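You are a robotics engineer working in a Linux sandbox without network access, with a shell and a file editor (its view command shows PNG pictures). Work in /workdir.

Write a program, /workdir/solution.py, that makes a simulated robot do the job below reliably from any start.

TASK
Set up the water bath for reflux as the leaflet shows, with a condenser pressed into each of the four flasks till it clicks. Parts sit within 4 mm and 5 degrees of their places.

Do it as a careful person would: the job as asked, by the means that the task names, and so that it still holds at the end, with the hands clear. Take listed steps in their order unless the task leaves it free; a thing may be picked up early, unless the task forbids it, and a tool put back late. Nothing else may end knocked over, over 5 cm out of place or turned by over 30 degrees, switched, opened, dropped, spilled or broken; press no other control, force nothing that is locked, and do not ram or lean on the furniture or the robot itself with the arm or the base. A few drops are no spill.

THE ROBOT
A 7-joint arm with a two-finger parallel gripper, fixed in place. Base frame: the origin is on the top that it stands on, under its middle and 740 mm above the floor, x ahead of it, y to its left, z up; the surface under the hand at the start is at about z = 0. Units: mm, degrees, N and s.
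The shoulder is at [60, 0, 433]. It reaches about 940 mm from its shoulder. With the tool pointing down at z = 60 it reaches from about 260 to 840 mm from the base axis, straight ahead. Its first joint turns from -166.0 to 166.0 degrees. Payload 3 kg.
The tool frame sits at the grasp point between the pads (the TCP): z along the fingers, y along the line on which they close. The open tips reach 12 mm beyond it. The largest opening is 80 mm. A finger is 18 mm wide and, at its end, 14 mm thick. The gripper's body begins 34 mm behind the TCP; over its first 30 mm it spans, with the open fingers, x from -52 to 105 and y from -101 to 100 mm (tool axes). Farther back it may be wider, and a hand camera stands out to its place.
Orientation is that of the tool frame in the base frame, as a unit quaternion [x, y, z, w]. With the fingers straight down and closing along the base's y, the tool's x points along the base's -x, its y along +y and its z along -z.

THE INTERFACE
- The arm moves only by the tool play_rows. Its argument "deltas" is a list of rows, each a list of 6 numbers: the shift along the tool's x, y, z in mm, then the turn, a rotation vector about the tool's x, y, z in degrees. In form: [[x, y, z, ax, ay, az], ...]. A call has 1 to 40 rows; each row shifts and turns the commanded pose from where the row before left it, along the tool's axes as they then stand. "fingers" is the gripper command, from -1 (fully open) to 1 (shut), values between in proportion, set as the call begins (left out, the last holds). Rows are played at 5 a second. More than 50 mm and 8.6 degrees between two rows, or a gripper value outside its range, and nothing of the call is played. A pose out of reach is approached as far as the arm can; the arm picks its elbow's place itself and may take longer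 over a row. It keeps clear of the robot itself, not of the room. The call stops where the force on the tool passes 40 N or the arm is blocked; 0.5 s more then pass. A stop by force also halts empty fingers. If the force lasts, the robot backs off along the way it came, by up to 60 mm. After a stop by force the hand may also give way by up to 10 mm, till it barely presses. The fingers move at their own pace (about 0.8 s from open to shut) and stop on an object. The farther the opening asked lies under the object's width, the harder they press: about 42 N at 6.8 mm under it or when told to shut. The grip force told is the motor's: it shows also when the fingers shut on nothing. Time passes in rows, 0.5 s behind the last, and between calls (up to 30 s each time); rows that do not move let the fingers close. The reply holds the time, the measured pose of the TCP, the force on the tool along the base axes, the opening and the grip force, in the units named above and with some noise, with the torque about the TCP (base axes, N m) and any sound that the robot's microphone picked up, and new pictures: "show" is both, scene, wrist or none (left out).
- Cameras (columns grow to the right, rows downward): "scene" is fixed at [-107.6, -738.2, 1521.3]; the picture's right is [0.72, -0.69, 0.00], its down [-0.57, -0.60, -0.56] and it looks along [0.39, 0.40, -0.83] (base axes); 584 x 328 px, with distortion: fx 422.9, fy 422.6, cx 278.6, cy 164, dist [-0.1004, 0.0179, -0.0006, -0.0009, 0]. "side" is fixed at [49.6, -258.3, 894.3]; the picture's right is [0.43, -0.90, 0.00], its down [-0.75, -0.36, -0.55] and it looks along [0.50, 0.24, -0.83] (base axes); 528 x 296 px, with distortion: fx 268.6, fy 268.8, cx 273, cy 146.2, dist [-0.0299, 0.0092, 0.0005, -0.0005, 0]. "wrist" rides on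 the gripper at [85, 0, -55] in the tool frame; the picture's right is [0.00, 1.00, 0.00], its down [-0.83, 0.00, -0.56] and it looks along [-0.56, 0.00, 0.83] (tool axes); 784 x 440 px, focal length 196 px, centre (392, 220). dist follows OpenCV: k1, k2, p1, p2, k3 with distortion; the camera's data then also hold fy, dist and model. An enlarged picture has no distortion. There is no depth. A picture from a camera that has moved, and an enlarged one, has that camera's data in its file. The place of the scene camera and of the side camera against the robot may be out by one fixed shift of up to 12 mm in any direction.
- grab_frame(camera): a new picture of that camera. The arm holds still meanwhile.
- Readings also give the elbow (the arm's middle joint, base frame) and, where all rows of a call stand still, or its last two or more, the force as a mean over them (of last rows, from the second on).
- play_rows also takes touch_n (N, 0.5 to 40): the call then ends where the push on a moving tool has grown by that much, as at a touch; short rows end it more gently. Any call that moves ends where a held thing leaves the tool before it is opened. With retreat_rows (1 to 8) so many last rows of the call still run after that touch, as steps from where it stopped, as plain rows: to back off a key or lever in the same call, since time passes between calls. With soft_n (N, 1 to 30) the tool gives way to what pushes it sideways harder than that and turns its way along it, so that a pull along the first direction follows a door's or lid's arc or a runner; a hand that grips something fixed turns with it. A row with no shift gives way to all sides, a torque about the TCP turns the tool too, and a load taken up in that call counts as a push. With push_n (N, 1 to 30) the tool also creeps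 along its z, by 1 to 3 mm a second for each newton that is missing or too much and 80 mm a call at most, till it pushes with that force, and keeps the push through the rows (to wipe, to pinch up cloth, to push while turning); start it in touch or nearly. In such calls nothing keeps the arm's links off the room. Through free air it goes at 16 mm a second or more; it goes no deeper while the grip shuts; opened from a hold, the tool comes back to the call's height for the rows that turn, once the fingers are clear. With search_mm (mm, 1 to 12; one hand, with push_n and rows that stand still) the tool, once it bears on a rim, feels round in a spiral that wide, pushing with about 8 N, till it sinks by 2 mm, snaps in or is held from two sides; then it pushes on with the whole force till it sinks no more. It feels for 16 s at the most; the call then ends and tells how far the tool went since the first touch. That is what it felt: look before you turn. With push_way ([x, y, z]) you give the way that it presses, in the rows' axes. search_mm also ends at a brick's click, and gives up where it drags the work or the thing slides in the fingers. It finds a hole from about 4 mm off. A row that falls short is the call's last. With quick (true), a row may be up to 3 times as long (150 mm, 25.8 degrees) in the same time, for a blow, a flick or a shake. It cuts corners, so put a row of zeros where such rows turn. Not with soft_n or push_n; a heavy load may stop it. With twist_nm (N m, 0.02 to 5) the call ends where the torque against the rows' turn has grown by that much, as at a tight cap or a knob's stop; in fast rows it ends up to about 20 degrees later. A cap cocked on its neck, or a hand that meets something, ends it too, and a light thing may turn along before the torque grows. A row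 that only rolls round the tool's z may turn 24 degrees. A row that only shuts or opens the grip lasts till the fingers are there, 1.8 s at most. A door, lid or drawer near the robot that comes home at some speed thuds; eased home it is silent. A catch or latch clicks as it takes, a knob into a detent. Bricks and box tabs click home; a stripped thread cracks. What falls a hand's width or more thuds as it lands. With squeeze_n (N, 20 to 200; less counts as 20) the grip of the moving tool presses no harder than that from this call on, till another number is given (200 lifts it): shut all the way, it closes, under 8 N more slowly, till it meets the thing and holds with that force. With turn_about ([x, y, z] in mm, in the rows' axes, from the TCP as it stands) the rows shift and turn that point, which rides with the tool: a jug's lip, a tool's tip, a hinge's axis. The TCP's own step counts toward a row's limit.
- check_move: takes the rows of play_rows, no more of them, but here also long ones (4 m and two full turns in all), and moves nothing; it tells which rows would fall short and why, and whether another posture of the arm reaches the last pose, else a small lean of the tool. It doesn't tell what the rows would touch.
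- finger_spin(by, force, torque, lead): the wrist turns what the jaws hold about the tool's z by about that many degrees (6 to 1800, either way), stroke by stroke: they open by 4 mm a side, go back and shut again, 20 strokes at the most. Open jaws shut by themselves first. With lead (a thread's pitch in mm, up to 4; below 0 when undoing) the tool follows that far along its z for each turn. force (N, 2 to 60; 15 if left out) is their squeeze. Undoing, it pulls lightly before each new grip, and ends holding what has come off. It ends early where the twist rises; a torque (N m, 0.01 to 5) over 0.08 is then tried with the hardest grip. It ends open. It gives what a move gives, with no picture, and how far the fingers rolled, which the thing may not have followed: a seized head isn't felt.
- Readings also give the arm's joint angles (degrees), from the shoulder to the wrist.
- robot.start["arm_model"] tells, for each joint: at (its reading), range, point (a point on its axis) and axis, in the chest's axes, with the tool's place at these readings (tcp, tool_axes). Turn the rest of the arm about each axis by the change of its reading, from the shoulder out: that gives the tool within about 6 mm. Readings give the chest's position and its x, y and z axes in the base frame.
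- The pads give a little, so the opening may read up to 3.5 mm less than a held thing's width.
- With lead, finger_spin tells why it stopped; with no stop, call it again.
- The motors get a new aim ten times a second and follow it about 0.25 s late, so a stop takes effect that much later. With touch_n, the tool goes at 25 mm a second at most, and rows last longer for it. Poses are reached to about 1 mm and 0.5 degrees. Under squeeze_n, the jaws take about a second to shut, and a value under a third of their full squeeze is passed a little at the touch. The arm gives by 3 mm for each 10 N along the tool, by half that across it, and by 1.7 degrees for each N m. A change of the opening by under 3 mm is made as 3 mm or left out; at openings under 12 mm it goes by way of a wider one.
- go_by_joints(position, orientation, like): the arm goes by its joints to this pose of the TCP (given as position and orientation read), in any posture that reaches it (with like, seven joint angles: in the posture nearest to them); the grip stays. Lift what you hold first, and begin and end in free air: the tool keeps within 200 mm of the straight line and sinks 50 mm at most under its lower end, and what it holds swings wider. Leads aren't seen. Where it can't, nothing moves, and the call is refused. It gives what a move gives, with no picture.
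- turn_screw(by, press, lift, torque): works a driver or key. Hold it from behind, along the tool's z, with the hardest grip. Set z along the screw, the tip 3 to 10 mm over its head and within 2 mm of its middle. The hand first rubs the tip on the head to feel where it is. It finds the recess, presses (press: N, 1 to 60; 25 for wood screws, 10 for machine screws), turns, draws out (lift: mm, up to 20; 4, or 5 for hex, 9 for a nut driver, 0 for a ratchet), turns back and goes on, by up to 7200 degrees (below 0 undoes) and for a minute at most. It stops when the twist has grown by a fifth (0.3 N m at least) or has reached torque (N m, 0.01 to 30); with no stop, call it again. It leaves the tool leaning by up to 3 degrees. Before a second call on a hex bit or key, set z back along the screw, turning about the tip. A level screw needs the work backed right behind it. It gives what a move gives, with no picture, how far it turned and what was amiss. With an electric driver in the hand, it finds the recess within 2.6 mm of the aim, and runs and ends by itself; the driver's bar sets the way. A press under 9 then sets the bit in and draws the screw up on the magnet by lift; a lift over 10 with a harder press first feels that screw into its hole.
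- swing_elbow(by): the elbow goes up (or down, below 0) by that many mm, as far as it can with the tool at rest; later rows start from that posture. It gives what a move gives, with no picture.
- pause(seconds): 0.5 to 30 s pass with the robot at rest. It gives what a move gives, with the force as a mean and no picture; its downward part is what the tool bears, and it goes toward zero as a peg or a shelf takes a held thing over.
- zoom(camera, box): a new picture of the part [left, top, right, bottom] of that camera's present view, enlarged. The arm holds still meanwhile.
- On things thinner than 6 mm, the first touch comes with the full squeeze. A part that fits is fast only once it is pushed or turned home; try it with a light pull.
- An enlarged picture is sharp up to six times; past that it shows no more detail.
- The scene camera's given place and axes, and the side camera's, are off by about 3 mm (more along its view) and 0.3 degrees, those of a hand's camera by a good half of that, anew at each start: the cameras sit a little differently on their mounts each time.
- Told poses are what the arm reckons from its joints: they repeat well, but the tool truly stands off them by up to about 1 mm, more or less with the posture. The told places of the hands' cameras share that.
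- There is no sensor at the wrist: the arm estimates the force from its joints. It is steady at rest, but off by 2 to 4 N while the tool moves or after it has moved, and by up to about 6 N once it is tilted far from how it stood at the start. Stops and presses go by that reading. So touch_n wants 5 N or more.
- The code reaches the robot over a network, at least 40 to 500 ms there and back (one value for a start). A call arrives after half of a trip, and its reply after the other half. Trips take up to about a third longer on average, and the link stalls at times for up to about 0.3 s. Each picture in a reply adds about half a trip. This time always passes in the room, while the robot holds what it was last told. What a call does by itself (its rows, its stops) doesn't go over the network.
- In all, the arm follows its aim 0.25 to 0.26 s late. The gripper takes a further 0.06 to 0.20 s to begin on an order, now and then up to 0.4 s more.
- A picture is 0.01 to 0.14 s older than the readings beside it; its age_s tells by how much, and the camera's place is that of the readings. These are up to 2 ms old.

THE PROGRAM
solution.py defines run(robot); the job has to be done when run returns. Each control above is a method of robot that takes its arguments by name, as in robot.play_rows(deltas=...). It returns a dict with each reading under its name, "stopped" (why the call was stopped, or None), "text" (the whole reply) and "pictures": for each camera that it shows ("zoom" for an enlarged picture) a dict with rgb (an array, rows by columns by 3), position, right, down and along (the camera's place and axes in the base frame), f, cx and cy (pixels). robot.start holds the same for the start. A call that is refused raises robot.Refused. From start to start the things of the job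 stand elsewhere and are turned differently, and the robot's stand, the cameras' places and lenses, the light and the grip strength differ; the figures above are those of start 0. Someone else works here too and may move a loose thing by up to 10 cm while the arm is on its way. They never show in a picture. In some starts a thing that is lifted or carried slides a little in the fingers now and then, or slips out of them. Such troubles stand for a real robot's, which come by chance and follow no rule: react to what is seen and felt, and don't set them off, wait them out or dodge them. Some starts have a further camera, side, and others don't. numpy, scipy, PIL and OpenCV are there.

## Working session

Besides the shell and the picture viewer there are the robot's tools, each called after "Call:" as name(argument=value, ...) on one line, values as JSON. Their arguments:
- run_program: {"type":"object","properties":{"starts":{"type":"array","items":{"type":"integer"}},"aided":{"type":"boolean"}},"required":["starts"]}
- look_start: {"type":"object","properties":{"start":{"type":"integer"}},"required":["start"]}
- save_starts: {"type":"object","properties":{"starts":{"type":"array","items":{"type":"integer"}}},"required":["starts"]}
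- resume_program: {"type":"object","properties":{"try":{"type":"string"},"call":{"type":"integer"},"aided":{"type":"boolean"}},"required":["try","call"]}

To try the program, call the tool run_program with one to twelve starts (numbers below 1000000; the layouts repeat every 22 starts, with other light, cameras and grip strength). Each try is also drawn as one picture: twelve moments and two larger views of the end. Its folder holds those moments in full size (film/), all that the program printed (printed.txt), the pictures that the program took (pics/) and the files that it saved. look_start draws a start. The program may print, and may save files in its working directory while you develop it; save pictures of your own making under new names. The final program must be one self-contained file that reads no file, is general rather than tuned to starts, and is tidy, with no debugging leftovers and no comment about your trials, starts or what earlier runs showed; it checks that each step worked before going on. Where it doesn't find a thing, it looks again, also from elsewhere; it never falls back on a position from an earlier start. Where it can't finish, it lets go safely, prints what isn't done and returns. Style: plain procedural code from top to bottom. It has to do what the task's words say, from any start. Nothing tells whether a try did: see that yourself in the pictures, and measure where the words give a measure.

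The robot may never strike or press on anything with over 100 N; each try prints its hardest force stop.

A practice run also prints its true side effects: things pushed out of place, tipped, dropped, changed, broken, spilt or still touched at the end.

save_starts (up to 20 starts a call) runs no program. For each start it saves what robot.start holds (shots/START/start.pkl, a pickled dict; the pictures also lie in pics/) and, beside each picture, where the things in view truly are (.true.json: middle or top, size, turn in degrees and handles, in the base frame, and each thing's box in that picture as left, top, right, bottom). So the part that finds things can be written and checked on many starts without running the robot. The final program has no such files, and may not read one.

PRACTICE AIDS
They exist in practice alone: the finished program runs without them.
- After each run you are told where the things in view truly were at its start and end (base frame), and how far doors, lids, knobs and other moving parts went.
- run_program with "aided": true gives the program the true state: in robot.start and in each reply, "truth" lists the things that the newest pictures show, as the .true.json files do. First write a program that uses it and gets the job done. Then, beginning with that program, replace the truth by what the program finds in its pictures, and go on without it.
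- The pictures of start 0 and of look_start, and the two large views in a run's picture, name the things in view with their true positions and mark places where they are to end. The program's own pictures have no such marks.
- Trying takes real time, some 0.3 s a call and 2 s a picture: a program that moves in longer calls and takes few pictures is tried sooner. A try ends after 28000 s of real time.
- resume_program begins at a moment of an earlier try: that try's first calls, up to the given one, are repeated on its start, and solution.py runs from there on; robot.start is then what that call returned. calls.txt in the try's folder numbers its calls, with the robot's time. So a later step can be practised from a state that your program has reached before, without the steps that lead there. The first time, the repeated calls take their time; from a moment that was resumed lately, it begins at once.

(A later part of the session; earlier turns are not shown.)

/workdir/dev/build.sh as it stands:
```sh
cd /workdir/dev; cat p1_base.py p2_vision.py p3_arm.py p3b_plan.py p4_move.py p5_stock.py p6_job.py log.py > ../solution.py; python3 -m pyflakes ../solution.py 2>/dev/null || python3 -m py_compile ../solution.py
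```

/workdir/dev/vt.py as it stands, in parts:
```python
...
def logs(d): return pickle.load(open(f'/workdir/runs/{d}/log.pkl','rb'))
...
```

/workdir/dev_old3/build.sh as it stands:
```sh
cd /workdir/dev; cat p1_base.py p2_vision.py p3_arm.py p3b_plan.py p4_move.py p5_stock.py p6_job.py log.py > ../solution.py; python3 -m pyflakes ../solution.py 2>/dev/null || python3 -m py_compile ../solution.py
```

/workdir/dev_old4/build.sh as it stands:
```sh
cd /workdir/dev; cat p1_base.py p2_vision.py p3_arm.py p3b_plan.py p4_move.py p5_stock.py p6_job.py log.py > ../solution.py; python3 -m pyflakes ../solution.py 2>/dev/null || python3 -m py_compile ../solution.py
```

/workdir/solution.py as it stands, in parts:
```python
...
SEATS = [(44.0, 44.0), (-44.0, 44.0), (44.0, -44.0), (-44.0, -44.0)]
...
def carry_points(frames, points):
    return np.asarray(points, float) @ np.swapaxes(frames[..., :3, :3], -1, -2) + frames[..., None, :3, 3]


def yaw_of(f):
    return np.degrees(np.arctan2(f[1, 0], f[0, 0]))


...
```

```bash
cd /workdir; cat dev/p5_stock.py dev/log.py dev/state.py dev/r1.py
```

```text
# ---------------------------------------------------------------- knowing where things are

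LOOSE = {"holder": 1, "rack": 1, "cover": 1, "flask": 4, "ring": 4}       # what stands on the bench


def new_thing(kind, place, **more):
    return {"kind": kind, "place": place, "done": False, "failures": 0, **more}


def things_of(job, kind, done=None):
    return [thing for thing in job["things"] if thing["kind"] == kind and done in (None, thing["done"])]


def apart(a, b):
    """The level distance between two frames."""
    return np.linalg.norm(a[:2, 3] - b[:2, 3])


def behind_others(job, picture, *parts):
    """The picture, with all things but the given parts as what may hide them."""
    others = [thing for thing in job["things"] if thing["kind"] != "leaflet" and not any(thing is part for part in parts)]
    return dict(picture, solids=solids_of(others))


def find_bath(job):
    """Finds the bath, and from it how the wrist camera sits on its mount."""
    ahead = bearing(job["pose"])
    for side in (0, 45, -45, 90, -90, 135, -135):
        middle = SHOULDER * [1, 1, 0] + 520 * heading(ahead + side)
        try:
            view(job, middle, 15, ahead + side, 480)
            found = detect(snap(job), "bath", middle, 400)
            if found:
                return study_bath(job, found[0][1])
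        except Trouble:
            continue
    raise Trouble("the bath was not found")


def study_bath(job, bath):
    top = bath[:3, 3] + [0, 0, RIM]
    pictures = []
    for side in (0, 90, 180, 270):
        view(job, top, 30, yaw_of(bath) + side)
        pictures.append(snap(job, patch(top, 130)))
        if side in (0, 180):
            high = job["pose"]
            glide(job, [np.r_[top[:2], 270, high[3], -10]])
            pictures.append(snap(job, patch(top, 130)))
            glide(job, [high])
    mount, bloom, bath, agree = calibrate(pictures, bath)
    blue = label_side(pictures, bath)
    note(job, "bath", place=bath, agree=agree, blue=blue, mount=mount[:3, 3], bloom=bloom)
    if agree < 0.5 or abs(blue) < 0.02:
        raise Trouble("this is not the bath")
    job["mount"], job["bloom"] = mount, bloom
    job["bath"] = bath @ level_frame(0, 0, 0, 180 * (blue < 0))
    job["things"] += [new_thing(kind, job["bath"], done=True) for kind in ("bath", "leaflet")]


def follow_holder(job, holder):
    """Puts what stands in the holder at its slots."""
    if not things_of(job, "condenser"):
        job["things"] += [new_thing(kind, None, slot=level_frame(x, 0, foot)) for kind, x, foot in SLOTS]
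    for thing in job["things"]:
        if "slot" in thing:
            thing["place"] = holder["place"] @ thing["slot"]


def in_bath(job, place):
    return apart(place, job["bath"]) < 125


def is_vacant(job, kind, place):
    """Whether a part could stand at a place on the bench."""
    footprint = carry_points(place, part_points(kind) * [0.8, 0.8, 0] + [0, 0, 3])
    solids = solids_of([thing for thing in job["things"] if thing["kind"] != "leaflet"], stand=False)
    return clearance(footprint[None], solids)[0] > 0 and not in_bath(job, place)


def take_stock(job, picture, centre, half):
    """Brings the list of things that wait on the bench up to date with a picture."""
    for thing in list(job["things"]):
        if thing["kind"] in LOOSE and not thing["done"] and np.abs(thing["place"][:2, 3] - centre[:2]).max() < half:
            place, score, shown = refine(behind_others(job, picture, thing), thing["kind"], thing["place"], 5)
            if shown > 0.6 and score > 0.85 * SEARCH[thing["kind"]][4]:
                thing["place"] = place
            elif shown > 0.8:
                job["things"] = [other for other in job["things"] if other is not thing]
    for kind, count in LOOSE.items():
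        for score, place in detect(picture, kind, centre, half) if len(things_of(job, kind, True)) < count else ():
            if (len(things_of(job, kind)) < count or score > 0.8) and is_vacant(job, kind, place):
                job["things"].append(new_thing(kind, place))
    for holder in things_of(job, "holder")[-1:]:
        follow_holder(job, holder)
    note(job, "stock", centre=centre, half=half)


def look_at(job, point, slant=24):
    view(job, point, slant)
    take_stock(job, snap(job, patch(point, 220)), point, 240)


def look_round(job, slant=24):
    """Looks at the bench on all sides of the bath till every part is accounted for."""
    for point in carry_points(job["bath"], [(-260, 0, 0), (290, -40, 0), (0, -190, 0), (260, -200, 0), (260, 120, 0),
                                            (-240, -170, 0), (-240, 130, 0), (430, -60, 0), (-400, 0, 0)]):
        if all(len(things_of(job, kind)) >= count for kind, count in LOOSE.items()):
            return
        try:
            look_at(job, point, slant)
        except Trouble:
            continue




# ---- development only
import pickle, time, traceback
NAMES = {'condenser': 'air condenser', 'cover': 'bath cover', 'thermometer': 'bath thermometer', 'ring': 'cover ring', 'rack': 'flask rack', 'flask': 'reflux flask', 'holder': 'condenser holder'}
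LOG = []
OUT = open('log.txt', 'w')
STATE = None


class Spy:
    def __init__(self, robot):
        self.robot, self.start, self.Refused, self.truth, self.raw, self.n = robot, robot.start, robot.Refused, None, None, 0

    def __getattr__(self, name):
        def call(**kw):
            r = getattr(self.robot, name)(**kw)
            self.n += 1
            if r.get('pictures'):
                self.truth = r.get('truth')
                self.raw = dict(list(r['pictures'].values())[0])
            if r.get('stopped') and 'as much as was asked' not in r['stopped']:
                print('   stop:', self.n, name, r['stopped'][:250], file=OUT)
            for line in r['text'].split('\n'):
                if 'sound' in line.lower() or 'heard' in line.lower():
                    print('   ', self.n, line[:150], file=OUT)
            return r
        return call


def note(job, label, part=None, shoot=False, whole=False, **info):
    spy = job['robot']
    if label == 'check' and info['text'] is None:
        return
    if shoot and (spy.truth or spy.start.get('truth')) is not None:
        p = part['place'] if 'place' not in info else info['place']
        snap(job, None if whole else carry_points(p, part_points(part['kind']) * [1.3, 1.3, 1] - [0, 0, 15]))
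    else:
        shoot = False
    s = '%3d %4.0fs %s' % (spy.n, job['reply']['time'], label)
    truth = spy.truth['things'] if isinstance(spy.truth, dict) else spy.truth
    if part is not None:
        s += ' ' + part['kind']
        top = SOLIDS[part['kind']][-1][5] / 2
        mid = (info.get('place', part['place']) @ [0, 0, top, 1])[:3]
        near = [t for t in truth or [] if t['name'] == NAMES[part['kind']]]
        if near and (shoot or label in ('hand', 'hover', 'after', 'sight', 'grip')):
            t = min(near, key=lambda t: np.linalg.norm(mid - t['centre']))
            s += ' true%s tilt%s err%s' % (np.round(t['centre']).astype(int).tolist(), t['tilt'], (mid - t['centre']).round(1).tolist())
            if part['kind'] not in ROUND:
                s += ' yawerr %.1f' % wrap(yaw_of(info.get('place', part['place'])) - t['yaw'], 180)
        if 'place' in info:
            s += ' lean %.1f' % lean_of(info['place'])
            if label in ('hand', 'hover', 'after', 'sight'):
                s += ' moved%s' % (mid - (part['place'] @ [0, 0, top, 1])[:3]).round(1).tolist()
        if 'goal' in info:
            s += ' togoal%s' % (info['place'][:3, 3] - info['goal'][:3, 3]).round(1).tolist()
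        if label in ('grip', 'down', 'press', 'entry', 'set', 'TROUBLE'):
            s += ' gap %.1f F%s lag%s' % (job['reply']['finger_gap'], np.round(job['reply']['contact_force'], 0).tolist(), (job['tool'][:3, 3] - job['aim'][:3, 3]).round(1).tolist())
    elif label == 'stock':
        s += ' ' + ' '.join('%s%d' % (k[:2], len(things_of(job, k, False))) for k in LOOSE)
    elif 'place' in info:
        s += ' %s %.2f' % (info['place'][:3, 3].round(1).tolist(), yaw_of(info['place']))
    for k, v in info.items():
        if k not in ('place', 'goal', 'centre', 'half', 'height') and v is not None:
            s += ' %s=%s' % (k, ('TOUCH' if 'as much as was asked' in v else v) if isinstance(v, str) else np.round(np.asarray(v, float), 2 if np.size(v) < 4 else 0).tolist())
    print(s, file=OUT, flush=True)
    if label == 'TROUBLE' and part is None:
        print(s[:110])
    raw = dict(spy.raw or {})
    if label in ('hover', 'hand', 'after', 'stock', 'sight') or shoot:
        raw['rgb'] = cv2.imencode('.png', raw['rgb'][..., ::-1])[1]
    else:
        raw = None
    LOG.append(dict({k: v for k, v in info.items() if k not in ("mount", "bloom")}, label=label, n=spy.n, raw=raw, truth=truth, part=part and dict(part), things=[dict(t) for t in job['things']], reply={k: v for k, v in job['reply'].items() if k != 'pictures'},
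                    **{k: job[k] for k in ('tool', 'aim', 'pose', 'mount', 'bloom', 'white', 'joints')}))


plain_run = run


def run(robot):
    try:
        if STATE:
            job = dict(pickle.loads(bytes.fromhex(STATE)), robot=Spy(robot), clicks=0)
            job['robot'].n = job['n']
            job['lens']['hidden'] = np.zeros((440, 784), np.uint8)
            heed(job, robot.start)
            set_up(job)
            rise(job)
        else:
            plain_run(Spy(robot))
    except Exception:
        print(traceback.format_exc())
    pickle.dump(LOG, open('log.pkl', 'wb'))
exec(open('/workdir/dev/vt.py').read())
# state.py run n : embeds the job's state at log entry n into solution.py
e=[e for e in logs(sys.argv[1]) if e['n']==int(sys.argv[2])][-1]
job={k:e[k] for k in ('tool','aim','pose','mount','bloom','white','things','n')}
job['bath']=job['things'][0]['place']
lens=develop(raw(glob.glob('/workdir/runs/*_start'+sys.argv[1].split('start')[1]+'/pics/000_wrist.png')[0]),job['white']); del lens['layers'],lens['hidden']; job['lens']=lens
if len(sys.argv)>3: exec(sys.argv[3])
s=open('/workdir/solution.py').read().replace('STATE = None','STATE = %r'%pickle.dumps(job).hex()); open('/workdir/solution.py','w').write(s)
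import pickle,sys,numpy as np
L=pickle.load(open('runs/%s/log.pkl'%sys.argv[1],'rb'))
for e in L:
    if str(e['n']) in sys.argv[2:]:
        print(e['n'],e['label']); print(e['reply']['text'][:1200]); print(np.round(e['pose'],1))
```

```bash
cd /workdir; cat dev/p6_job.py
```

```text
# ---------------------------------------------------------------- moving one part

# For each kind: the height of its foot in the bath, the height over that at which it enters its
# seat, how far the hand sways it there, and how far from its height and from upright it may end.
SEATING = {"rack": dict(foot=26, entry=78, sway=1.5, rise=3, lean=1.5),
           "flask": dict(foot=30, entry=8, sway=0, rise=2.5, lean=3.5),
           "cover": dict(foot=99, entry=5, sway=1.5, rise=1.5, lean=1),
           "ring": dict(foot=103.5, entry=4.5, sway=0, rise=2, lean=3.5),
           "thermometer": dict(foot=57, entry=52, sway=0, rise=18, lean=4.5),
           "condenser": dict(foot=114, entry=26, sway=0, rise=6, lean=3.5)}
MOUTH = 140.0                                # height of a flask's lip in the bath


def close_up(job, part):
    """An enlarged picture of a part."""
    return behind_others(job, snap(job, carry_points(part["place"], part_points(part["kind"]))), part)


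def approach(job, part):
    """Brings the open hand over a part and looks at it from there. Returns the plan."""
    kind = part["kind"]
    for plan in plans(job["things"], part, part["home"]):
        note(job, "plan", grip=plan["grip"], cost=plan["cost"], want=plan["joints"])
        try:
            swing_to(job, plan["down"][0], plan["joints"])
        except Trouble as trouble:
            note(job, "refused", text=str(trouble))
            continue
        if in_reach(job, plan["down"][1:] + [plan["start"]] + plan["across"]):
            break
    else:
        raise OutOfReach("it is out of reach")
    glide(job, plan["down"][1:], fingers=1 - HOLD[kind]["gap"] / 40)
    place, score, _ = locate(close_up(job, part), kind, part["place"])
    note(job, "hover", part, place=place, score=score)
    if score < 0.4 or apart(place, part["place"]) > 7:
        raise Trouble("it is not where it was")
    if kind not in ROUND:
        plan["grip"] = plan["grip"] + [wrap(yaw_of(place) - yaw_of(part["place"])), 0, 0, 0]
    part["place"] = place
    return plan


def is_held(job, part):
    return -5 < job["reply"]["finger_gap"] - HOLD[part["kind"]]["width"] < 4


def take(job, part, plan):
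    """Grips a part. Returns its way to over its place in the bath."""
    pose = grip_poses(part["place"], [plan["grip"]])[0]
    glide(job, [raised(pose, STANDOFF), raised(pose, 35)], 100)
    pose[:3] += job["aim"][:3, 3] - job["tool"][:3, 3]
    if travel(job, [pose, pose], 25, touch_n=8) and job["pose"][2] > pose[2] + 3:
        raise Trouble("the hand has met something")
    part["hold"] = np.linalg.inv(job["tool"]) @ part["place"]
    part["hold"][1, 3] -= (part["hold"] @ [0, 0, plan["grip"][2], 1])[1]
    part.pop("slot", None)
    set_jaws(job, 0)
    note(job, "grip", part, place=job["tool"] @ part["hold"])
    if not is_held(job, part):
        raise Trouble("the jaws have not closed on it")
    shift = np.r_[pose[:2] - plan["start"][:2], 0, pose[3] - plan["start"][3], 0]
    return [step + shift for step in plan["across"][:-2]] + plan["across"][-2:]


def look_in_hand(job, part):
    """Measures how a part sits in the hand."""
    part["place"] = job["tool"] @ part["hold"]
    jaws = level_frame(*(job["tool"] @ [0, 0, PAD, 1])[:3], job["pose"][3])
    place, score, _ = locate_held(close_up(job, part), part["kind"], part["place"], jaws)
    note(job, "hand", part, place=place, score=score)
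    if score > 0.45:
        part["place"], part["hold"] = place, np.linalg.inv(job["tool"]) @ place


def sight(job, thing):
    """Where a part that is already in the bath appears to be from here."""
    slack = [1.5, 1.5, 0, 0, 0, 0 if thing["kind"] in ROUND else 0.5]
    place, score, shown = fit(close_up(job, thing), thing["kind"], thing["place"], slack, 4)
    note(job, "sight", thing, place=place, score=score, shown=shown)
    return place if score > 0.6 and shown > 0.2 else thing["place"]


def moved_to(place, xy):
    return frame([*xy[:2], place[2, 3]], place[:3, :3])


def gates_of(job, part):
    """The goal of the part in the hand, and what it has to pass on its way down: each gate is
    a frame and the height over it at which the part enters."""
    kind, home = part["kind"], part["home"]
    goal, entry = home, SEATING[kind]["entry"]
    if kind in ROUND:
        base = things_of(job, "rack" if kind == "flask" else "cover", True)[0]
        goal = (sight(job, base) if kind in ("flask", "ring") else base["place"]) @ np.linalg.inv(base["home"]) @ home
    if kind in ("flask", "condenser"):
        goal = moved_to(home, (goal[:, 3] + home[:, 3]) / 2)
    gates = [] if kind == "condenser" else [(goal, entry)]
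    if kind in ("ring", "condenser"):
        flask = min(things_of(job, "flask", True), key=lambda flask: apart(flask["home"], home))
        gates.insert(0, (moved_to(home, sight(job, flask)[:, 3]), MOUTH - home[2, 3]))
    return goal, gates


def pose_for(job, part, goal):
    """The pose at which the part in the hand stands at a goal."""
    now, pose = job["tool"] @ part["hold"], job["pose"].copy()
    pose[4] += np.degrees(np.arcsin((now[:3, 2] - goal[:3, 2]) @ heading(pose[3])))
    if part["kind"] not in ROUND:
        pose[3] += wrap(yaw_of(goal) - yaw_of(now), 180)
    pose[:3] += goal[:3, 3] - (tool_frame(pose) @ np.linalg.inv(job["aim"]) @ now)[:3, 3]
    return pose


def lower(job, part, gates, sway, touch=True):
    """Lowers the part in the hand through its gates, circling by `sway` mm at each, and on till it
    touches if that is asked. Returns how far over the last gate's frame it has stopped."""
    pose = pose_for(job, part, gates[0][0])
    glide(job, [at_height(pose, job["pose"][2]), raised(pose, gates[0][1] + 10)], 60)
    for goal, entry in gates:
        pose = pose_for(job, part, goal)
        note(job, "entry", part, place=job["tool"] @ part["hold"], goal=goal)
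        stopped = travel(job, [raised(pose, entry + 3)], 20, touch_n=6)
        if not stopped and sway:
            heights = np.arange(entry + 3, entry - 6, -0.25)
            spiral = [raised(pose, z) + np.r_[sway * heading(45.0 * i), 0, 0] for i, z in enumerate(heights)]
            stopped = travel(job, spiral + [raised(pose, entry - 6)])
            if not stopped and part["kind"] not in ROUND:
                look_in_hand(job, part)
                stopped = lean_of(part["place"]) > 2
        elif not stopped:
            stopped = travel(job, [raised(pose, entry - 6)], 10, touch_n=6)
        if stopped:
            break
    else:
        stopped = entry > 12 and travel(job, [raised(pose, 6)], 20, touch_n=6)
        if touch and not stopped:
            stopped = travel(job, [raised(pose, -8)], 8, touch_n=6)
    part["place"] = job["tool"] @ part["hold"]
    note(job, "down", part, place=part["place"], goal=goal, text=str(stopped), sway=sway, shoot=True)
    if not is_held(job, part):
        raise Trouble("it has slipped out")
    return part["place"][2, 3] - goal[2, 3]


def centre_flask(job, part, goal, free):
    """Lifts a condenser, with the flask that it has clicked into, to the pose `free` and sets it down at its goal."""
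    glide(job, [free, free + np.r_[goal[:2, 3] - part["place"][:2, 3], 0, 0, 0]], 20)
    travel(job, [raised(job["pose"], -8)], 8, touch_n=6)
    part["place"] = goal
    note(job, "set", part, place=job["tool"] @ part["hold"], goal=goal, shoot=True)


def press_home(job, part, goal):
    """Presses a condenser down, step by step and without dragging its flask. Returns whether it has clicked."""
    start, rest, touched = job["pose"], job["reply"]["contact_force"][2], true_pose(job)
    for _ in range(24):
        if job["clicks"] or job["reply"]["contact_force"][2] - rest > 32:
            break
        drift = (true_pose(job) - touched) * [0.8, 0.8, 0, 0, 0.8]
        stopped = travel(job, [raised(job["pose"] - drift, -1.2)] * 2)
        note(job, "press", part, place=job["tool"] @ part["hold"], goal=goal, clicks=job["clicks"], drift=drift)
        if stopped:
            break
    if job["clicks"]:
        part["clicked"] = True
        centre_flask(job, part, goal, raised(start, true_pose(job)[2] - touched[2] + 2.5))
    return job["clicks"] > 0


def seat(job, part):
    """Brings the part in the hand down into its place."""
    kind, hover = part["kind"], job["pose"][2]
    for attempt in range(5):
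        job["clicks"] = 0
        look_in_hand(job, part)
        goal, gates = gates_of(job, part)
        short = lower(job, part, gates, SEATING[kind]["sway"] + 0.7 * attempt + 0.5 * (attempt > 0))
        if short < SEATING[kind]["rise"] + 0.4 * attempt and (kind != "condenser" or press_home(job, part, goal)):
            return
        glide(job, [at_height(job["pose"], hover)], 40)
    raise Trouble("it does not go into its place")


def sag_of(part, trail, stood):
    """How far the part in the hand has slid down since it was lifted."""
    return max(stood[2, 3] + FIRST_LIFT - (tool_frame(trail[0]) @ part["hold"])[2, 3], 0)


def carry(job, part, way, trail, stood):
    """Frees the part in the hand gently, lifts it, looks at it and takes it across, higher by as
    much as it has slid. Notes each waypoint reached in `trail`."""
    sag = 0
    for i, pose in enumerate(way):
        if i == len(way) - 2:
            look_in_hand(job, part)
            if lean_of(part["place"]) > (12 if part["kind"] in ROUND else 4):
                raise Trouble("it hangs askew")
            sag = sag_of(part, trail, stood)
            if sag > 4:
                glide(job, [raised(job["pose"], sag)], 80)
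        if not np.allclose(pose, job["pose"]):
            glide(job, [raised(pose, sag * (sag > 4))], 40 if i < 3 else 130)
        trail.append(pose)


def put_back(job, part, trail, stood):
    """Takes the part in the hand back the way it came, or else sets it down where it is."""
    if len(trail) < 2 or not is_held(job, part):
        return
    origin = level_frame(*(stood[:2, 3] + (trail[1] - trail[0])[:2]), stood[2, 3], yaw_of(stood))
    try:
        look_in_hand(job, part)
        sag = sag_of(part, trail, stood)
        way = [raised(pose, sag) for pose in trail[:1:-1]]
        glide(job, [at_height(job["pose"], max(job["pose"][2], trail[-1][2] + sag))] + way, 100)
        for sway in (0, 1.5, 2.5):
            look_in_hand(job, part)
            if lower(job, part, [(origin, HOLD[part["kind"]]["free"] - 10)], sway) < 10:
                break
        part["place"] = origin
    except Trouble:
        if is_held(job, part):
            travel(job, [raised(job["pose"], -(job["tool"] @ part["hold"])[2, 3])], 25, touch_n=6)


def let_go(job, part):
    set_jaws(job, HOLD[part["kind"]]["gap"])
    glide(job, [raised(job["pose"], STANDOFF)], 80)


def rise(job):
    """Takes the hand up to where it clears everything, by the joints if the arm cannot follow a line."""
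    if job["pose"][2] < HIGH:
        points, solids = hand_points(job["reply"]["finger_gap"]), solids_of(job["things"])
        ways = (way for way, _ in climb(job["pose"], job["joints"], points, solids) if way[-1][2] >= HIGH)
        way = next(ways, [at_height(job["pose"], HIGH)])
        if travel(job, way + way[-1:]):
            ahead = bearing(job["pose"])
            pose = np.r_[SHOULDER[:2] + np.clip(radius_of(job["pose"]), 400, 700) * heading(ahead)[:2], HIGH + 40, ahead, 0]
            swing_to(job, pose, postures(pose[None])[0][0])


def move_part(job, part):
    plan = approach(job, part)
    stood, trail = part["place"], []
    try:
        way = take(job, part, plan)
        if "clicked" in part:
            centre_flask(job, part, part["home"], raised(job["pose"], 2.5))
        else:
            carry(job, part, way, trail, stood)
            seat(job, part)
    except Trouble as trouble:
        note(job, "TROUBLE", part, text=str(trouble), shoot=True, whole=True)
        if "clicked" not in part:
            put_back(job, part, trail, stood)
        raise
    finally:
        let_go(job, part)


def inspect(job, part):
    """Checks that a part that has been let go sits in its place. Looks again from higher up before it doubts."""
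    kind, home = part["kind"], part["home"]
    guess = moved_to(home, part["place"][:, 3])
    for look in range(2):
        if look:
            glide(job, [raised(job["pose"], 40)], 80)
        part["place"] = guess
        place, score, _ = (locate if kind == "thermometer" else locate_leaning)(close_up(job, part), kind, guess)
        note(job, "after", part, place=place, score=score, goal=home)
        if score > 0.45:
            part["place"] = place
            low, upright = place[2, 3] - home[2, 3] < SEATING[kind]["rise"] + 1, lean_of(place) < SEATING[kind]["lean"]
            if low and upright and apart(place, home) < 3.7:
                part["place"] = level_frame(*place[:2, 3], home[2, 3], yaw_of(place))
                return
    raise Trouble("it does not sit in its place")


# ---------------------------------------------------------------- a flask that stands too far out

def free_shift(job, flask, condenser):
    """A shift along the bench, free for hand and flask, after which the flask can be taken."""
    others = [thing for thing in job["things"] if thing is not flask and thing is not condenser]
    foot, solids = flask["place"][:3, 3], solids_of(others)
    for radius in (815, 850):
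        for aside in (0, 20, -20, 40, -40, 60, -60):
            shift = (radius - radius_of(foot)) / np.cos(np.radians(aside)) * heading(bearing(foot) + aside)
            room = clearance(part_points("flask") + np.linspace(foot, foot + shift, 12)[:, None], solids[1:])
            if (room.min() > min(6, room[0] - 0.5)
                    and passable(job["joints"], [job["pose"], job["pose"] + np.r_[shift, 0, 0]], hand_points(20), solids, 6)
                    and next(plans(others, dict(flask, place=frame(foot + shift)), flask["home"]), None)):
                return shift
    raise Trouble("there is no room to draw it into")


def tow(job, condenser, flask):
    """Sets the condenser in the hand into a flask's neck, short of the click, and draws the flask in."""
    hover = job["pose"]
    for sway in (0, 1.2, 1.9, 2.6):
        look_in_hand(job, condenser)
        goal = condenser["home"].copy()
        goal[:2, 3] += (sight(job, flask) - flask["place"])[:2, 3]
        if lower(job, condenser, [(goal, SEATING["condenser"]["entry"])], sway, touch=False) < 12:
            shift = free_shift(job, flask, condenser)
            end = job["pose"] + np.r_[shift, 0, 0]
            glide(job, [end, end - np.r_[3 * shift / np.linalg.norm(shift), 0, 0]], 40)
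            note(job, "towed", condenser, shoot=True, whole=True, shift=shift)
            flask["place"] = frame(flask["place"][:3, 3] + shift)
            glide(job, [raised(job["pose"], 30)], 20)
            note(job, "out", condenser, shoot=True, whole=True)
            glide(job, [at_height(job["pose"], hover[2]), hover], 80)
            return
        glide(job, [at_height(job["pose"], hover[2])], 40)
    raise Trouble("no condenser goes into its neck")


def draw_nearer(job, flask):
    """Fetches a flask with the help of a condenser, whose top the arm still reaches out there."""
    condenser, foot = handiest(job, "condenser"), flask["place"][:3, 3]
    lean = np.clip((radius_of(foot) - 925) / 2.3, 0, 9)
    mouth = frame(foot + [0, 0, 100], turn(2, bearing(foot)) @ turn(1, -lean))
    condenser["home"] = mouth @ level_frame(0, 0, -16)
    condenser["failures"] += 1
    plan = approach(job, condenser)
    stood, trail = condenser["place"], []
    try:
        carry(job, condenser, take(job, condenser, plan), trail, stood)
        tow(job, condenser, flask)
    finally:
        put_back(job, condenser, trail, stood)
        let_go(job, condenser)


# ---------------------------------------------------------------- the job

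STEPS = [("rack", 1), ("flask", 4), ("cover", 1), ("ring", 4), ("thermometer", 1), ("condenser", 4)]


def handiest(job, kind):
    parts = things_of(job, kind, False)
    if not parts:
        raise Trouble("none was found")
    return min(parts, key=lambda part: (part["failures"], abs(radius_of(part["place"][:3, 3]) - 520)))


def install(job, kind, home):
    """Takes a waiting part of a kind to its place in the bath."""
    part = why = None
    for attempt in range(7):
        try:
            rise(job)
            if kind == "flask" and isinstance(why, OutOfReach) and radius_of(part["place"][:3, 3]) > 860:
                draw_nearer(job, part)
                rise(job)
            if part is None or not in_bath(job, part["place"]):
                part = None
                look_round(job, 24 + 6 * (attempt % 3))
                look_at(job, handiest(job, kind)["place"][:3, 3] * [1, 1, 0])
                part = handiest(job, kind)
            part["home"] = home
            move_part(job, part)
            inspect(job, part)
            part["done"] = True
            return
        except Trouble as trouble:
            note(job, "TROUBLE", text=str(trouble))
            why = trouble
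            if part:
                part["failures"] += 1
    raise Trouble(f"a {kind} is not in place: {why}")


def set_up(job):
    seats = sorted(SEATS, key=lambda seat: -radius_of(carry_points(job["bath"], [(*seat, 0)])[0]))
    for kind, count in STEPS:
        spots = seats if count == 4 else [PORT if kind == "thermometer" else (0, 0)]
        for spot in spots[len(things_of(job, kind, True)):]:
            install(job, kind, job["bath"] @ level_frame(*spot, SEATING[kind]["foot"]))


def run(robot):
    first = robot.start["pictures"]["wrist"]
    job = {"robot": robot, "mount": np.eye(4), "bloom": 0.6, "white": white_of(first["rgb"]), "things": [], "clicks": 0}
    job["lens"] = develop(first, job["white"])
    heed(job, robot.start)
    job["pose"], job["aim"] = true_pose(job), job["tool"]
    try:
        glide(job, [at_height(job["pose"], HIGH)])
        find_bath(job)
        set_up(job)
    except Trouble as trouble:
        left = [(kind, count - len(things_of(job, kind, True))) for kind, count in STEPS]
        print(f"Stopped: {trouble}. Not in place:", ", ".join(f"{count} x {kind}" for kind, count in left if count))
    try:
        rise(job)
    except Trouble as trouble:
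        print(f"The hand could not be raised clear: {trouble}")
```

```bash
cd /workdir; ls runs | tail -50 | tr '\n' ' '; echo; cat dev/vt.py; sed -n 1,400p runs/014_start23/log.txt | grep -n -i -E "trouble|stock" | head -30
```

```text
015_start22 015_start33 015_start35 015_start40 016_start33 016_start45 016_start46 016_start47 016_start48 016_start49 016_start50 016_start51 016_start52 016_start53 016_start54 016_start58 017_start48 018_start51 019_start44 019_start46 019_start47 019_start48 019_start56 019_start59 019_start60 019_start61 019_start62 019_start63 019_start64 019_start65 020_start60 021_start60 022_start56 023_start67 023_start68 023_start69 023_start70 023_start71 023_start72 023_start73 023_start74 023_start75 023_start76 023_start77 023_start79 024_start63 025_start23 025_start63 025_start69 025_start72 
import json,glob,pickle,sys
exec(open('/workdir/dev/p1_base.py').read()); exec(open('/workdir/dev/p2_vision.py').read()); exec(open('/workdir/dev/p3_arm.py').read()); exec(open('/workdir/dev/p3b_plan.py').read())
np.set_printoptions(precision=2,suppress=True,linewidth=180)
def raw(f):
    c=json.load(open(f[:-4]+'.json')); c['rgb']=cv2.imread(f)[...,::-1].copy(); return c
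def pic(f,gap=80,mount=np.eye(4),bloom=0.7):
    d=f.rsplit('/',1)[0]
    p=develop(raw(f),white_of(raw(d+'/000_wrist.png')['rgb']),mount,bloom); hide_hand(p,gap); p['file']=f; return p
def draw(p,kind,place,crop=True,size=360,span=1.2,mask=False):
    im=cv2.imread(p['file']) if 'file' in p else p['bgr'].copy()
    if mask: im[p['hidden']>0]//=2
    e=find_edges(p,kind,place,span)
    if e is None: return np.zeros((size,size,3),np.uint8)
    px=project(p,carry_points(place,e['points']))[0]
    lo,hi=px.min(0),px.max(0); c=(lo+hi)/2; h=(hi-lo).max()*0.6+6; s=size/(2*h)
    M=np.array([[s,0,size/2-s*c[0]],[0,s,size/2-s*c[1]]])
    im=cv2.warpAffine(im,M,(size,size),flags=cv2.INTER_CUBIC)
    ok=agreement(p,place,e)
    for q,o in zip(px,ok):
        u=(M@[q[0],q[1],1]*16).astype(int); cv2.circle(im,(int(u[0]),int(u[1])),20,(0,255,0) if o>.5 else (0,0,255),-1,cv2.LINE_AA,4)
    return im
def grid(ims,cols):
    ims=list(ims)
    while len(ims)%cols: ims.append(ims[0]*0)
    return np.vstack([np.hstack(ims[i:i+cols]) for i in range(0,len(ims),cols)])
def label(im,t):
    cv2.putText(im,t,(3,13),0,0.45,(0,255,255),1,cv2.LINE_AA); return im
def logs(d): return pickle.load(open(f'/workdir/runs/{d}/log.pkl','rb'))
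def lpic(e):
    r=dict(e['raw']); bgr=cv2.imdecode(r['rgb'],1); r['rgb']=bgr[...,::-1]
    p=develop(r,e['white'],e['mount'],e['bloom']); hide_hand(p,e['reply']['finger_gap']); p['bgr']=bgr; return p
NAMES = {'condenser': 'air condenser', 'cover': 'bath cover', 'thermometer': 'bath thermometer', 'ring': 'cover ring', 'rack': 'flask rack', 'flask': 'reflux flask'}
def truths(e): 
    t=e['truth']; return (t['things'] if isinstance(t,dict) else t) or []
def middle(kind,place): return (place@[0,0,SOLIDS[kind][-1][5]/2,1])[:3]
def nearest(e,kind,place):
    c=[t for t in truths(e) if t['name']==NAMES[kind]]
    return min(c,key=lambda t:np.linalg.norm(middle(kind,place)-t['centre'])) if c else None
def others(e): return solids_of([t for t in e['things'] if t['kind']!='leaflet' and not (t['kind']==e['part']['kind'] and np.allclose(t['place'],e['part']['place']))])
2: 25   43s stock ho0 ra1 co1 fl0 ri0
3: 28   49s stock ho1 ra1 co1 fl4 ri2
4: 31   54s stock ho1 ra1 co1 fl4 ri4
5: 34   59s stock ho1 ra1 co1 fl4 ri4
18: 61   92s TROUBLE text=it does not go into its place
19: 67  100s stock ho1 ra1 co1 fl4 ri4
32: 94  132s TROUBLE text=it does not go into its place
33:100  139s stock ho1 ra1 co1 fl4 ri4
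41:122  172s stock ho1 ra0 co1 fl4 ri4
49:144  204s stock ho1 ra0 co1 fl3 ri4
57:166  236s stock ho1 ra0 co1 fl2 ri4
60:170  242s TROUBLE text=it is not where it was
61:176  250s stock ho1 ra0 co1 fl2 ri4
69:198  290s stock ho1 ra0 co1 fl1 ri4
70:198  290s TROUBLE text=it is out of reach
71:203  297s stock ho1 ra0 co1 fl1 ri4
72:203  297s TROUBLE text=it is out of reach
73:208  305s stock ho1 ra0 co1 fl1 ri4
74:208  305s TROUBLE text=it is out of reach
75:213  312s stock ho1 ra0 co1 fl1 ri4
76:213  312s TROUBLE text=it is out of reach
```

```bash
cd /workdir; export OMP_NUM_THREADS=1 OPENBLAS_NUM_THREADS=1; cat > /tmp/a.py <<'E'
exec(open('/workdir/dev/vt.py').read())
L=logs('014_start23')
e=[e for e in L if e['n']==176][-1]
print(e.keys())
for t in e['things']: print({k:(v if np.size(v)<4 else np.round(v[:3,3],1)) for k,v in t.items()})
E
python3 /tmp/a.py; sed -n 170,182p runs/014_start23/calls.txt | cut -c1-150
```

```text
dict_keys(['grip', 'cost', 'want', 'label', 'n', 'raw', 'truth', 'part', 'things', 'reply', 'tool', 'aim', 'pose', 'mount', 'bloom', 'white', 'joints'])
{'kind': 'bath', 'place': array([305.3, 417.5,   0. ]), 'done': True}
{'kind': 'leaflet', 'place': array([305.3, 417.5,   0. ]), 'done': True}
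{'kind': 'rack', 'place': array([305.7, 415.8,  26. ]), 'done': True}
{'kind': 'cover', 'place': array([239.4, 155.7,   0. ]), 'done': False}
{'kind': 'holder', 'place': array([377.5, 668.2,   0. ]), 'done': False}
{'kind': 'flask', 'place': array([724.5, 563.5,   0. ]), 'done': False}
{'kind': 'flask', 'place': array([368.1, 416.5,  30. ]), 'done': True}
{'kind': 'flask', 'place': array([305.7, 479. ,  30. ]), 'done': True}
{'kind': 'ring', 'place': array([639. , 483.7,   0. ]), 'done': False}
{'kind': 'ring', 'place': array([570.6, 401.1,   0. ]), 'done': False}
{'kind': 'condenser', 'slot': array([-105.,    0.,   36.]), 'done': False, 'place': array([282. , 624.6,  36. ])}
{'kind': 'condenser', 'slot': array([-55.,   0.,  36.]), 'done': False, 'place': array([327.5, 645.4,  36. ])}
{'kind': 'condenser', 'slot': array([-5.,  0., 36.]), 'done': False, 'place': array([373. , 666.1,  36. ])}
{'kind': 'condenser', 'slot': array([45.,  0., 36.]), 'done': False, 'place': array([418.4, 686.9,  36. ])}
{'kind': 'thermometer', 'slot': array([100.,   0.,  10.]), 'done': False, 'place': array([468.5, 709.7,  10. ])}
{'kind': 'ring', 'place': array([404.9, 249.2,   0. ]), 'done': False}
{'kind': 'ring', 'place': array([465.1, 327.3,   0. ]), 'done': False}
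{'kind': 'flask', 'place': array([709. , 670.9,   0. ]), 'done': False}
170 242.1 s zoom
171 243.1 s play_rows
172 244.8 s play_rows
173 246.9 s play_rows
174 248.5 s go_by_joints
175 249.7 s pause
176 249.9 s zoom
177 257.6 s go_by_joints
178 257.8 s check_move
179 260.1 s play_rows
180 260.3 s zoom
181 261.9 s play_rows
182 264.4 s play_rows
```

```bash
cd /workdir; export OMP_NUM_THREADS=1 OPENBLAS_NUM_THREADS=1; sh dev/build.sh; python3 dev/state.py 014_start23 176 "
for t in job['things']:
    t['failures']=0
    if 'slot' in t: t['slot']=frame(t['slot'])
    if t['kind']=='rack': t['home']=job['bath']@level_frame(0,0,26)
    if t['kind']=='flask' and t['done']: t['home']=t['place'].copy()
"; grep -c "STATE = '" solution.py; python3 - <<'E'
exec(open('/workdir/dev/vt.py').read())
L=logs('014_start23')
e=[e for e in L if e['n']==176][-1]
b=e['things'][0]['place']
print(yaw_of(b), carry_points(b,[(x,y,0) for x,y in SEATS]))
E
```

```text
0
44.94557691380135 [[305.4  479.76   0.  ]
 [243.11 417.59   0.  ]
 [367.57 417.48   0.  ]
 [305.28 355.31   0.  ]]Traceback (most recent call last):
  File "/workdir/dev/state.py", line 7, in <module>
    if len(sys.argv)>3: exec(sys.argv[3])
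                        ~~~~^^^^^^^^^^^^^
  File "<string>", line 4, in <module>
  File "<string>", line 59, in frame
ValueError: could not broadcast input array from shape (4,4) into shape (4,3)
```

```bash
cd /workdir; export OMP_NUM_THREADS=1 OPENBLAS_NUM_THREADS=1; sh dev/build.sh; python3 dev/state.py 014_start23 176 "
for t in job['things']:
    t['failures']=0
    if t['kind']=='rack': t['home']=job['bath']@level_frame(0,0,26)
    if t['kind']=='flask' and t['done']: t['home']=t['place'].copy()
"; grep -c "STATE = '" solution.py
```

```text
1
```

Call:
resume_program(try="014_start23", call=176, aided=true)

```text
start 23: the program ran to its end; ended at 923 s after 424 calls; force stops 0; side effects: none; picture: runs/026_start23/film.png
truly, at the start (base frame, mm): flask rack middle [56.0, 318.0, 36.0], turned 51.0 degrees; bath cover middle [239.0, 156.0, 18.0], turned 47.0 degrees; reflux flask middle [456.0, 473.0, 55.0], turned -108.0 degrees; cover ring middle [404.0, 248.0, 12.0], turned -141.0 degrees; reflux flask middle [515.0, 586.0, 55.0], turned -99.0 degrees; cover ring middle [464.0, 327.0, 12.0], turned -135.0 degrees; reflux flask middle [614.0, 661.0, 55.0], turned -140.0 degrees; cover ring middle [570.0, 401.0, 12.0], turned -134.0 degrees; reflux flask middle [724.0, 564.0, 55.0], turned -145.0 degrees; cover ring middle [638.0, 483.0, 12.0], turned -144.0 degrees; bath thermometer middle [466.0, 710.0, 101.0], turned -155.0 degrees; air condenser middle [280.0, 625.0, 124.0], turned -155.0 degrees; air condenser middle [325.0, 645.0, 124.0], turned -155.0 degrees; air condenser middle [371.0, 666.0, 124.0], turned -155.0 degrees; air condenser middle [416.0, 687.0, 124.0], turned -155.0 degrees; leaflet middle [86.0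, 673.0, 133.0], turned 43.0 degrees
truly, at the end (base frame, mm): flask rack middle [305.0, 417.0, 62.0], turned 44.0 degrees; bath cover middle [305.0, 418.0, 117.0], turned 45.0 degrees; reflux flask middle [304.0, 480.0, 85.0], turned -50.0 degrees; cover ring middle [366.0, 418.0, 115.0], turned -124.0 degrees; reflux flask middle [366.0, 418.0, 85.0], turned -81.0 degrees; cover ring middle [305.0, 480.0, 115.0], turned -111.0 degrees; reflux flask middle [304.0, 354.0, 85.0], turned -56.0 degrees; cover ring middle [241.0, 417.0, 115.0], turned -106.0 degrees; reflux flask middle [243.0, 418.0, 85.0], turned -53.0 degrees; cover ring middle [304.0, 356.0, 115.0], turned -129.0 degrees; bath thermometer middle [251.0, 472.0, 148.0], turned -150.0 degrees; air condenser middle [304.0, 354.0, 202.0], turned 164.0 degrees; air condenser middle [304.0, 480.0, 202.0], turned -160.0 degrees; air condenser middle [366.0, 418.0, 202.0], turned 179.0 degrees; air condenser middle [243.0, 418.0, 202.0], turned -151.0 degrees
206  298s TROUBLE text=it is out of reach
```

```bash
cd /workdir; sed -n 1,50p runs/026_start23/log.txt | cut -c1-220
```

```text
179  252s stock ho1 ra0 co1 fl2 ri4
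179  252s plan grip=[43.0, 30.0, 89.0, 5.0] cost=46.92 want=[39.0, 50.0, 2.0, 58.0, 1.0, 41.0, -4.0]
183  260s hover flask true[724, 564, 55] tilt0 err[1.1, -0.8, 0.0] lean 0.0 moved[-0.3, -0.5, 0.0] score=0.87
186  266s grip flask true[724, 564, 55] tilt0 err[1.0, -0.7, -0.0] lean 0.0 gap 28.2 F[0.0, 2.0, -1.0] lag[0.0, -0.1, 0.4]
190  271s hand flask true[724, 563, 227] tilt0 err[0.9, -0.2, -0.8] lean 0.0 moved[-0.1, -0.7, 0.0] score=0.8
193  278s hand flask true[243, 417, 189] tilt0 err[1.8, -0.1, -0.6] lean 0.2 moved[0.9, -0.6, -0.3] score=0.67
194  278s sight rack true[305, 417, 62] tilt0 err[0.5, 1.2, -0.0] yawerr 0.4 lean 0.0 moved[-0.2, 2.4, -0.0] score=0.87 shown=0.4
195  282s entry flask lean 0.1 togoal[0.3, -0.7, 18.2] gap 28.2 F[0.0, 1.0, -2.0] lag[0.6, -0.9, -0.2]
199  286s down flask true[242, 419, 85] tilt0 err[1.5, 0.2, -0.8] lean 0.1 togoal[0.4, 0.9, -0.8] gap 28.2 F[0.0, 1.0, -2.0] lag[0.0, 0.0, 0.0] text=TOUCH sway=0.0
202  290s after flask true[241, 419, 85] tilt0 err[2.7, -0.6, -0.0] lean 0.0 moved[0.1, -0.8, 0.0] togoal[0.6, 0.8, 0.0] score=0.82
206  298s stock ho1 ra0 co1 fl1 ri4
206  298s TROUBLE text=it is out of reach
206  298s plan grip=[1.0, 46.0, 153.0, 5.0] cost=55.98 want=[139.0, 42.0, -70.0, 109.0, -9.0, 43.0, 84.0]
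206  298s refused text=it found no way there; nothing moved
206  298s plan grip=[-5.0, 46.0, 153.0, 5.0] cost=56.67 want=[136.0, 41.0, -67.0, 104.0, -11.0, 50.0, 89.0]
206  298s refused text=it found no way there; nothing moved
206  298s plan grip=[7.0, 46.0, 153.0, 5.0] cost=58.96 want=[142.0, 42.0, -73.0, 113.0, -6.0, 36.0, 78.0]
206  298s refused text=it found no way there; nothing moved
206  298s plan grip=[1.0, 46.0, 158.0, 5.0] cost=60.27 want=[139.0, 41.0, -70.0, 108.0, -9.0, 44.0, 84.0]
206  298s refused text=it found no way there; nothing moved
206  298s plan grip=[-11.0, 46.0, 153.0, 5.0] cost=60.69 want=[132.0, 41.0, -63.0, 100.0, -12.0, 57.0, 94.0]
210  316s hover condenser true[280, 625, 124] tilt0 err[-0.1, -0.1, 0.0] lean 0.0 moved[-2.0, 0.3, 0.0] score=0.61
213  322s grip condenser true[280, 625, 124] tilt0 err[-0.1, -0.3, 0.1] lean 0.0 gap 20.2 F[2.0, 0.0, 1.0] lag[-0.6, -0.2, 0.0]
217  327s hand condenser true[280, 624, 342] tilt0 err[-0.8, 0.5, 0.1] lean 0.1 moved[-0.8, 0.0, -0.1] score=0.59
220  334s hand condenser true[703, 664, 247] tilt0 err[-0.2, -1.4, -0.3] lean 0.2 moved[0.4, -0.9, -0.2] score=0.57
221  334s sight flask true[709, 672, 55] tilt0 err[2.3, 0.2, 0.0] lean 0.0 moved[1.2, 0.8, 0.0] score=0.95 shown=0.21
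222  338s entry condenser lean 4.2 togoal[-0.1, 0.2, 35.7] gap 20.2 F[2.0, 3.0, -1.0] lag[-0.6, -0.3, 0.0]
225  340s down condenser true[708, 670, 197] tilt4 err[0.5, -1.0, 0.4] lean 4.3 togoal[1.4, 0.4, 25.6] gap 20.2 F[1.0, 2.0, 1.0] lag[0.0, 0.0, 0.0] text=TOUCH sway=0.0
227  343s hand condenser true[708, 670, 247] tilt4 err[-0.0, -1.5, -0.3] lean 4.0 moved[0.2, -0.3, -0.1] score=0.56
228  343s sight flask true[709, 672, 55] tilt0 err[1.1, -0.6, 0.0] lean 0.0 moved[0.0, 0.0, 0.0] score=0.0 shown=0.0
229  346s entry condenser lean 4.3 togoal[-0.0, 0.6, 35.9] gap 20.2 F[-0.0, 2.0, -2.0] lag[-0.7, 0.2, -0.3]
233  357s down condenser true[706, 669, 178] tilt4 err[0.6, -1.3, 0.5] lean 4.1 togoal[0.5, -0.5, 6.7] gap 20.2 F[2.0, 4.0, -0.0] lag[-0.4, 0.1, 0.4] text=None sway=1.2
235  362s towed condenser true[633, 594, 180] tilt14 err[73.6, 73.7, -1.5] shift=[-83.16, -85.88, -0.0]
237  365s out condenser true[633, 594, 210] tilt15 err[73.6, 73.7, -31.5]
239  368s hand condenser true[710, 673, 247] tilt10 err[1.4, -0.4, 0.3] lean 9.0 moved[8.5, 9.2, 1.3] score=0.71
241  378s hand condenser true[291, 624, 163] tilt10 err[-1.2, 0.0, 1.4] lean 9.0 moved[-1.7, 1.1, 1.8] score=0.7
242  381s entry condenser lean 0.5 togoal[1.1, -0.9, 36.4] gap 20.0 F[1.0, 1.0, -1.0] lag[0.1, 0.1, 0.6]
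247  387s down condenser true[280, 626, 124] tilt0 err[-0.5, 0.1, 2.1] lean 0.3 togoal[-0.7, 0.8, 2.1] gap 20.0 F[2.0, 1.0, 0.0] lag[0.0, 0.0, 0.0] text=TOUCH sway=0.0
253  397s stock ho1 ra0 co1 fl1 ri4
253  397s plan grip=[49.0, 37.0, 89.0, 5.0] cost=59.43 want=[44.0, 50.0, 2.0, 63.0, 1.0, 30.0, -4.0]
257  410s hover flask true[671, 634, 55] tilt0 err[1.6, -0.1, 0.0] lean 0.0 moved[0.2, -0.1, 0.0] score=0.88
260  416s grip flask true[671, 634, 55] tilt0 err[1.9, -0.1, 0.1] lean 0.1 gap 28.2 F[0.0, 2.0, -1.0] lag[0.3, 0.4, -0.1]
264  420s hand flask true[672, 634, 247] tilt1 err[1.4, -0.3, -0.3] lean 2.7 moved[0.2, -0.2, 0.3] score=0.59
267  427s hand flask true[305, 356, 189] tilt1 err[1.1, 0.1, -0.3] lean 2.7 moved[0.5, -0.8, 0.2] score=0.39
268  427s sight rack true[305, 417, 62] tilt0 err[0.3, 1.5, 0.0] yawerr 0.4 lean 0.0 moved[-0.4, 2.7, 0.0] score=0.84 shown=0.33
269  431s entry flask lean 0.1 togoal[-0.2, -0.5, 17.9] gap 28.2 F[0.0, 2.0, -2.0] lag[0.4, 0.6, -1.1]
273  435s down flask true[305, 356, 86] tilt2 err[0.2, 0.6, -0.1] lean 0.2 togoal[0.2, 1.0, 0.9] gap 28.2 F[-0.0, 2.0, -0.0] lag[0.0, 0.0, 0.0] text=TOUCH sway=0.0
276  439s after flask true[305, 354, 85] tilt0 err[2.8, -0.1, -0.0] lean 0.0 moved[2.6, -2.8, 0.0] togoal[2.6, -1.4, 0.0] score=0.9
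280  448s stock ho1 ra0 co1 fl0 ri4
280  448s plan grip=[224.0, 33.0, 30.0, 0.0] cost=47.83 want=[41.0, -31.0, 1.0, 153.0, -1.0, 91.0, -182.0]
```

```bash
cd /workdir; export OMP_NUM_THREADS=1 OPENBLAS_NUM_THREADS=1; sh dev/build.sh; python3 dev/state.py 019_start63 147 "
for t in job['things']:
    t.setdefault('failures',0)
"; grep -c "STATE = '" solution.py
```

```text
1
```

Call:
resume_program(try="019_start63", call=147, aided=true)

```text
start 63: the program ran to its end; ended at 875 s after 382 calls; force stops 0; side effects: none; picture: runs/027_start63/film.png
truly, at the start (base frame, mm): flask rack middle [248.0, 191.0, 36.0], turned 12.0 degrees; bath cover middle [264.0, -40.0, 18.0], turned 3.0 degrees; reflux flask middle [690.0, 25.0, 55.0], turned 157.0 degrees; cover ring middle [458.0, -94.0, 12.0], turned 167.0 degrees; reflux flask middle [792.0, 84.0, 55.0], turned 164.0 degrees; cover ring middle [561.0, -88.0, 12.0], turned 177.0 degrees; reflux flask middle [919.0, 24.0, 55.0], turned -179.0 degrees; cover ring middle [676.0, -116.0, 12.0], turned -173.0 degrees; reflux flask middle [822.0, -10.0, 55.0], turned -180.0 degrees; cover ring middle [780.0, -115.0, 12.0], turned -173.0 degrees; bath thermometer middle [870.0, 191.0, 101.0], turned 176.0 degrees; air condenser middle [665.0, 207.0, 124.0], turned 176.0 degrees; air condenser middle [715.0, 203.0, 124.0], turned 176.0 degrees; air condenser middle [765.0, 199.0, 124.0], turned 176.0 degrees; air condenser middle [815.0, 196.0, 124.0], turned 176.0 degrees
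truly, at the end (base frame, mm): flask rack middle [510.0, 80.0, 62.0], turned 0.0 degrees; bath cover middle [511.0, 80.0, 117.0], turned 0.0 degrees; reflux flask middle [553.0, 125.0, 85.0], turned -146.0 degrees; cover ring middle [467.0, 124.0, 115.0], turned -163.0 degrees; reflux flask middle [553.0, 37.0, 85.0], turned 178.0 degrees; cover ring middle [555.0, 125.0, 115.0], turned -174.0 degrees; reflux flask middle [466.0, 37.0, 85.0], turned -58.0 degrees; cover ring middle [555.0, 37.0, 115.0], turned -158.0 degrees; reflux flask middle [466.0, 124.0, 85.0], turned -162.0 degrees; cover ring middle [467.0, 36.0, 115.0], turned -159.0 degrees; bath thermometer middle [511.0, 156.0, 148.0], turned -108.0 degrees; air condenser middle [466.0, 37.0, 202.0], turned 162.0 degrees; air condenser middle [553.0, 125.0, 202.0], turned 173.0 degrees; air condenser middle [553.0, 37.0, 202.0], turned 135.0 degrees; air condenser middle [466.0, 124.0, 202.0], turned 178.0 degrees
150  262s TROUBLE text=it is out of reach
```

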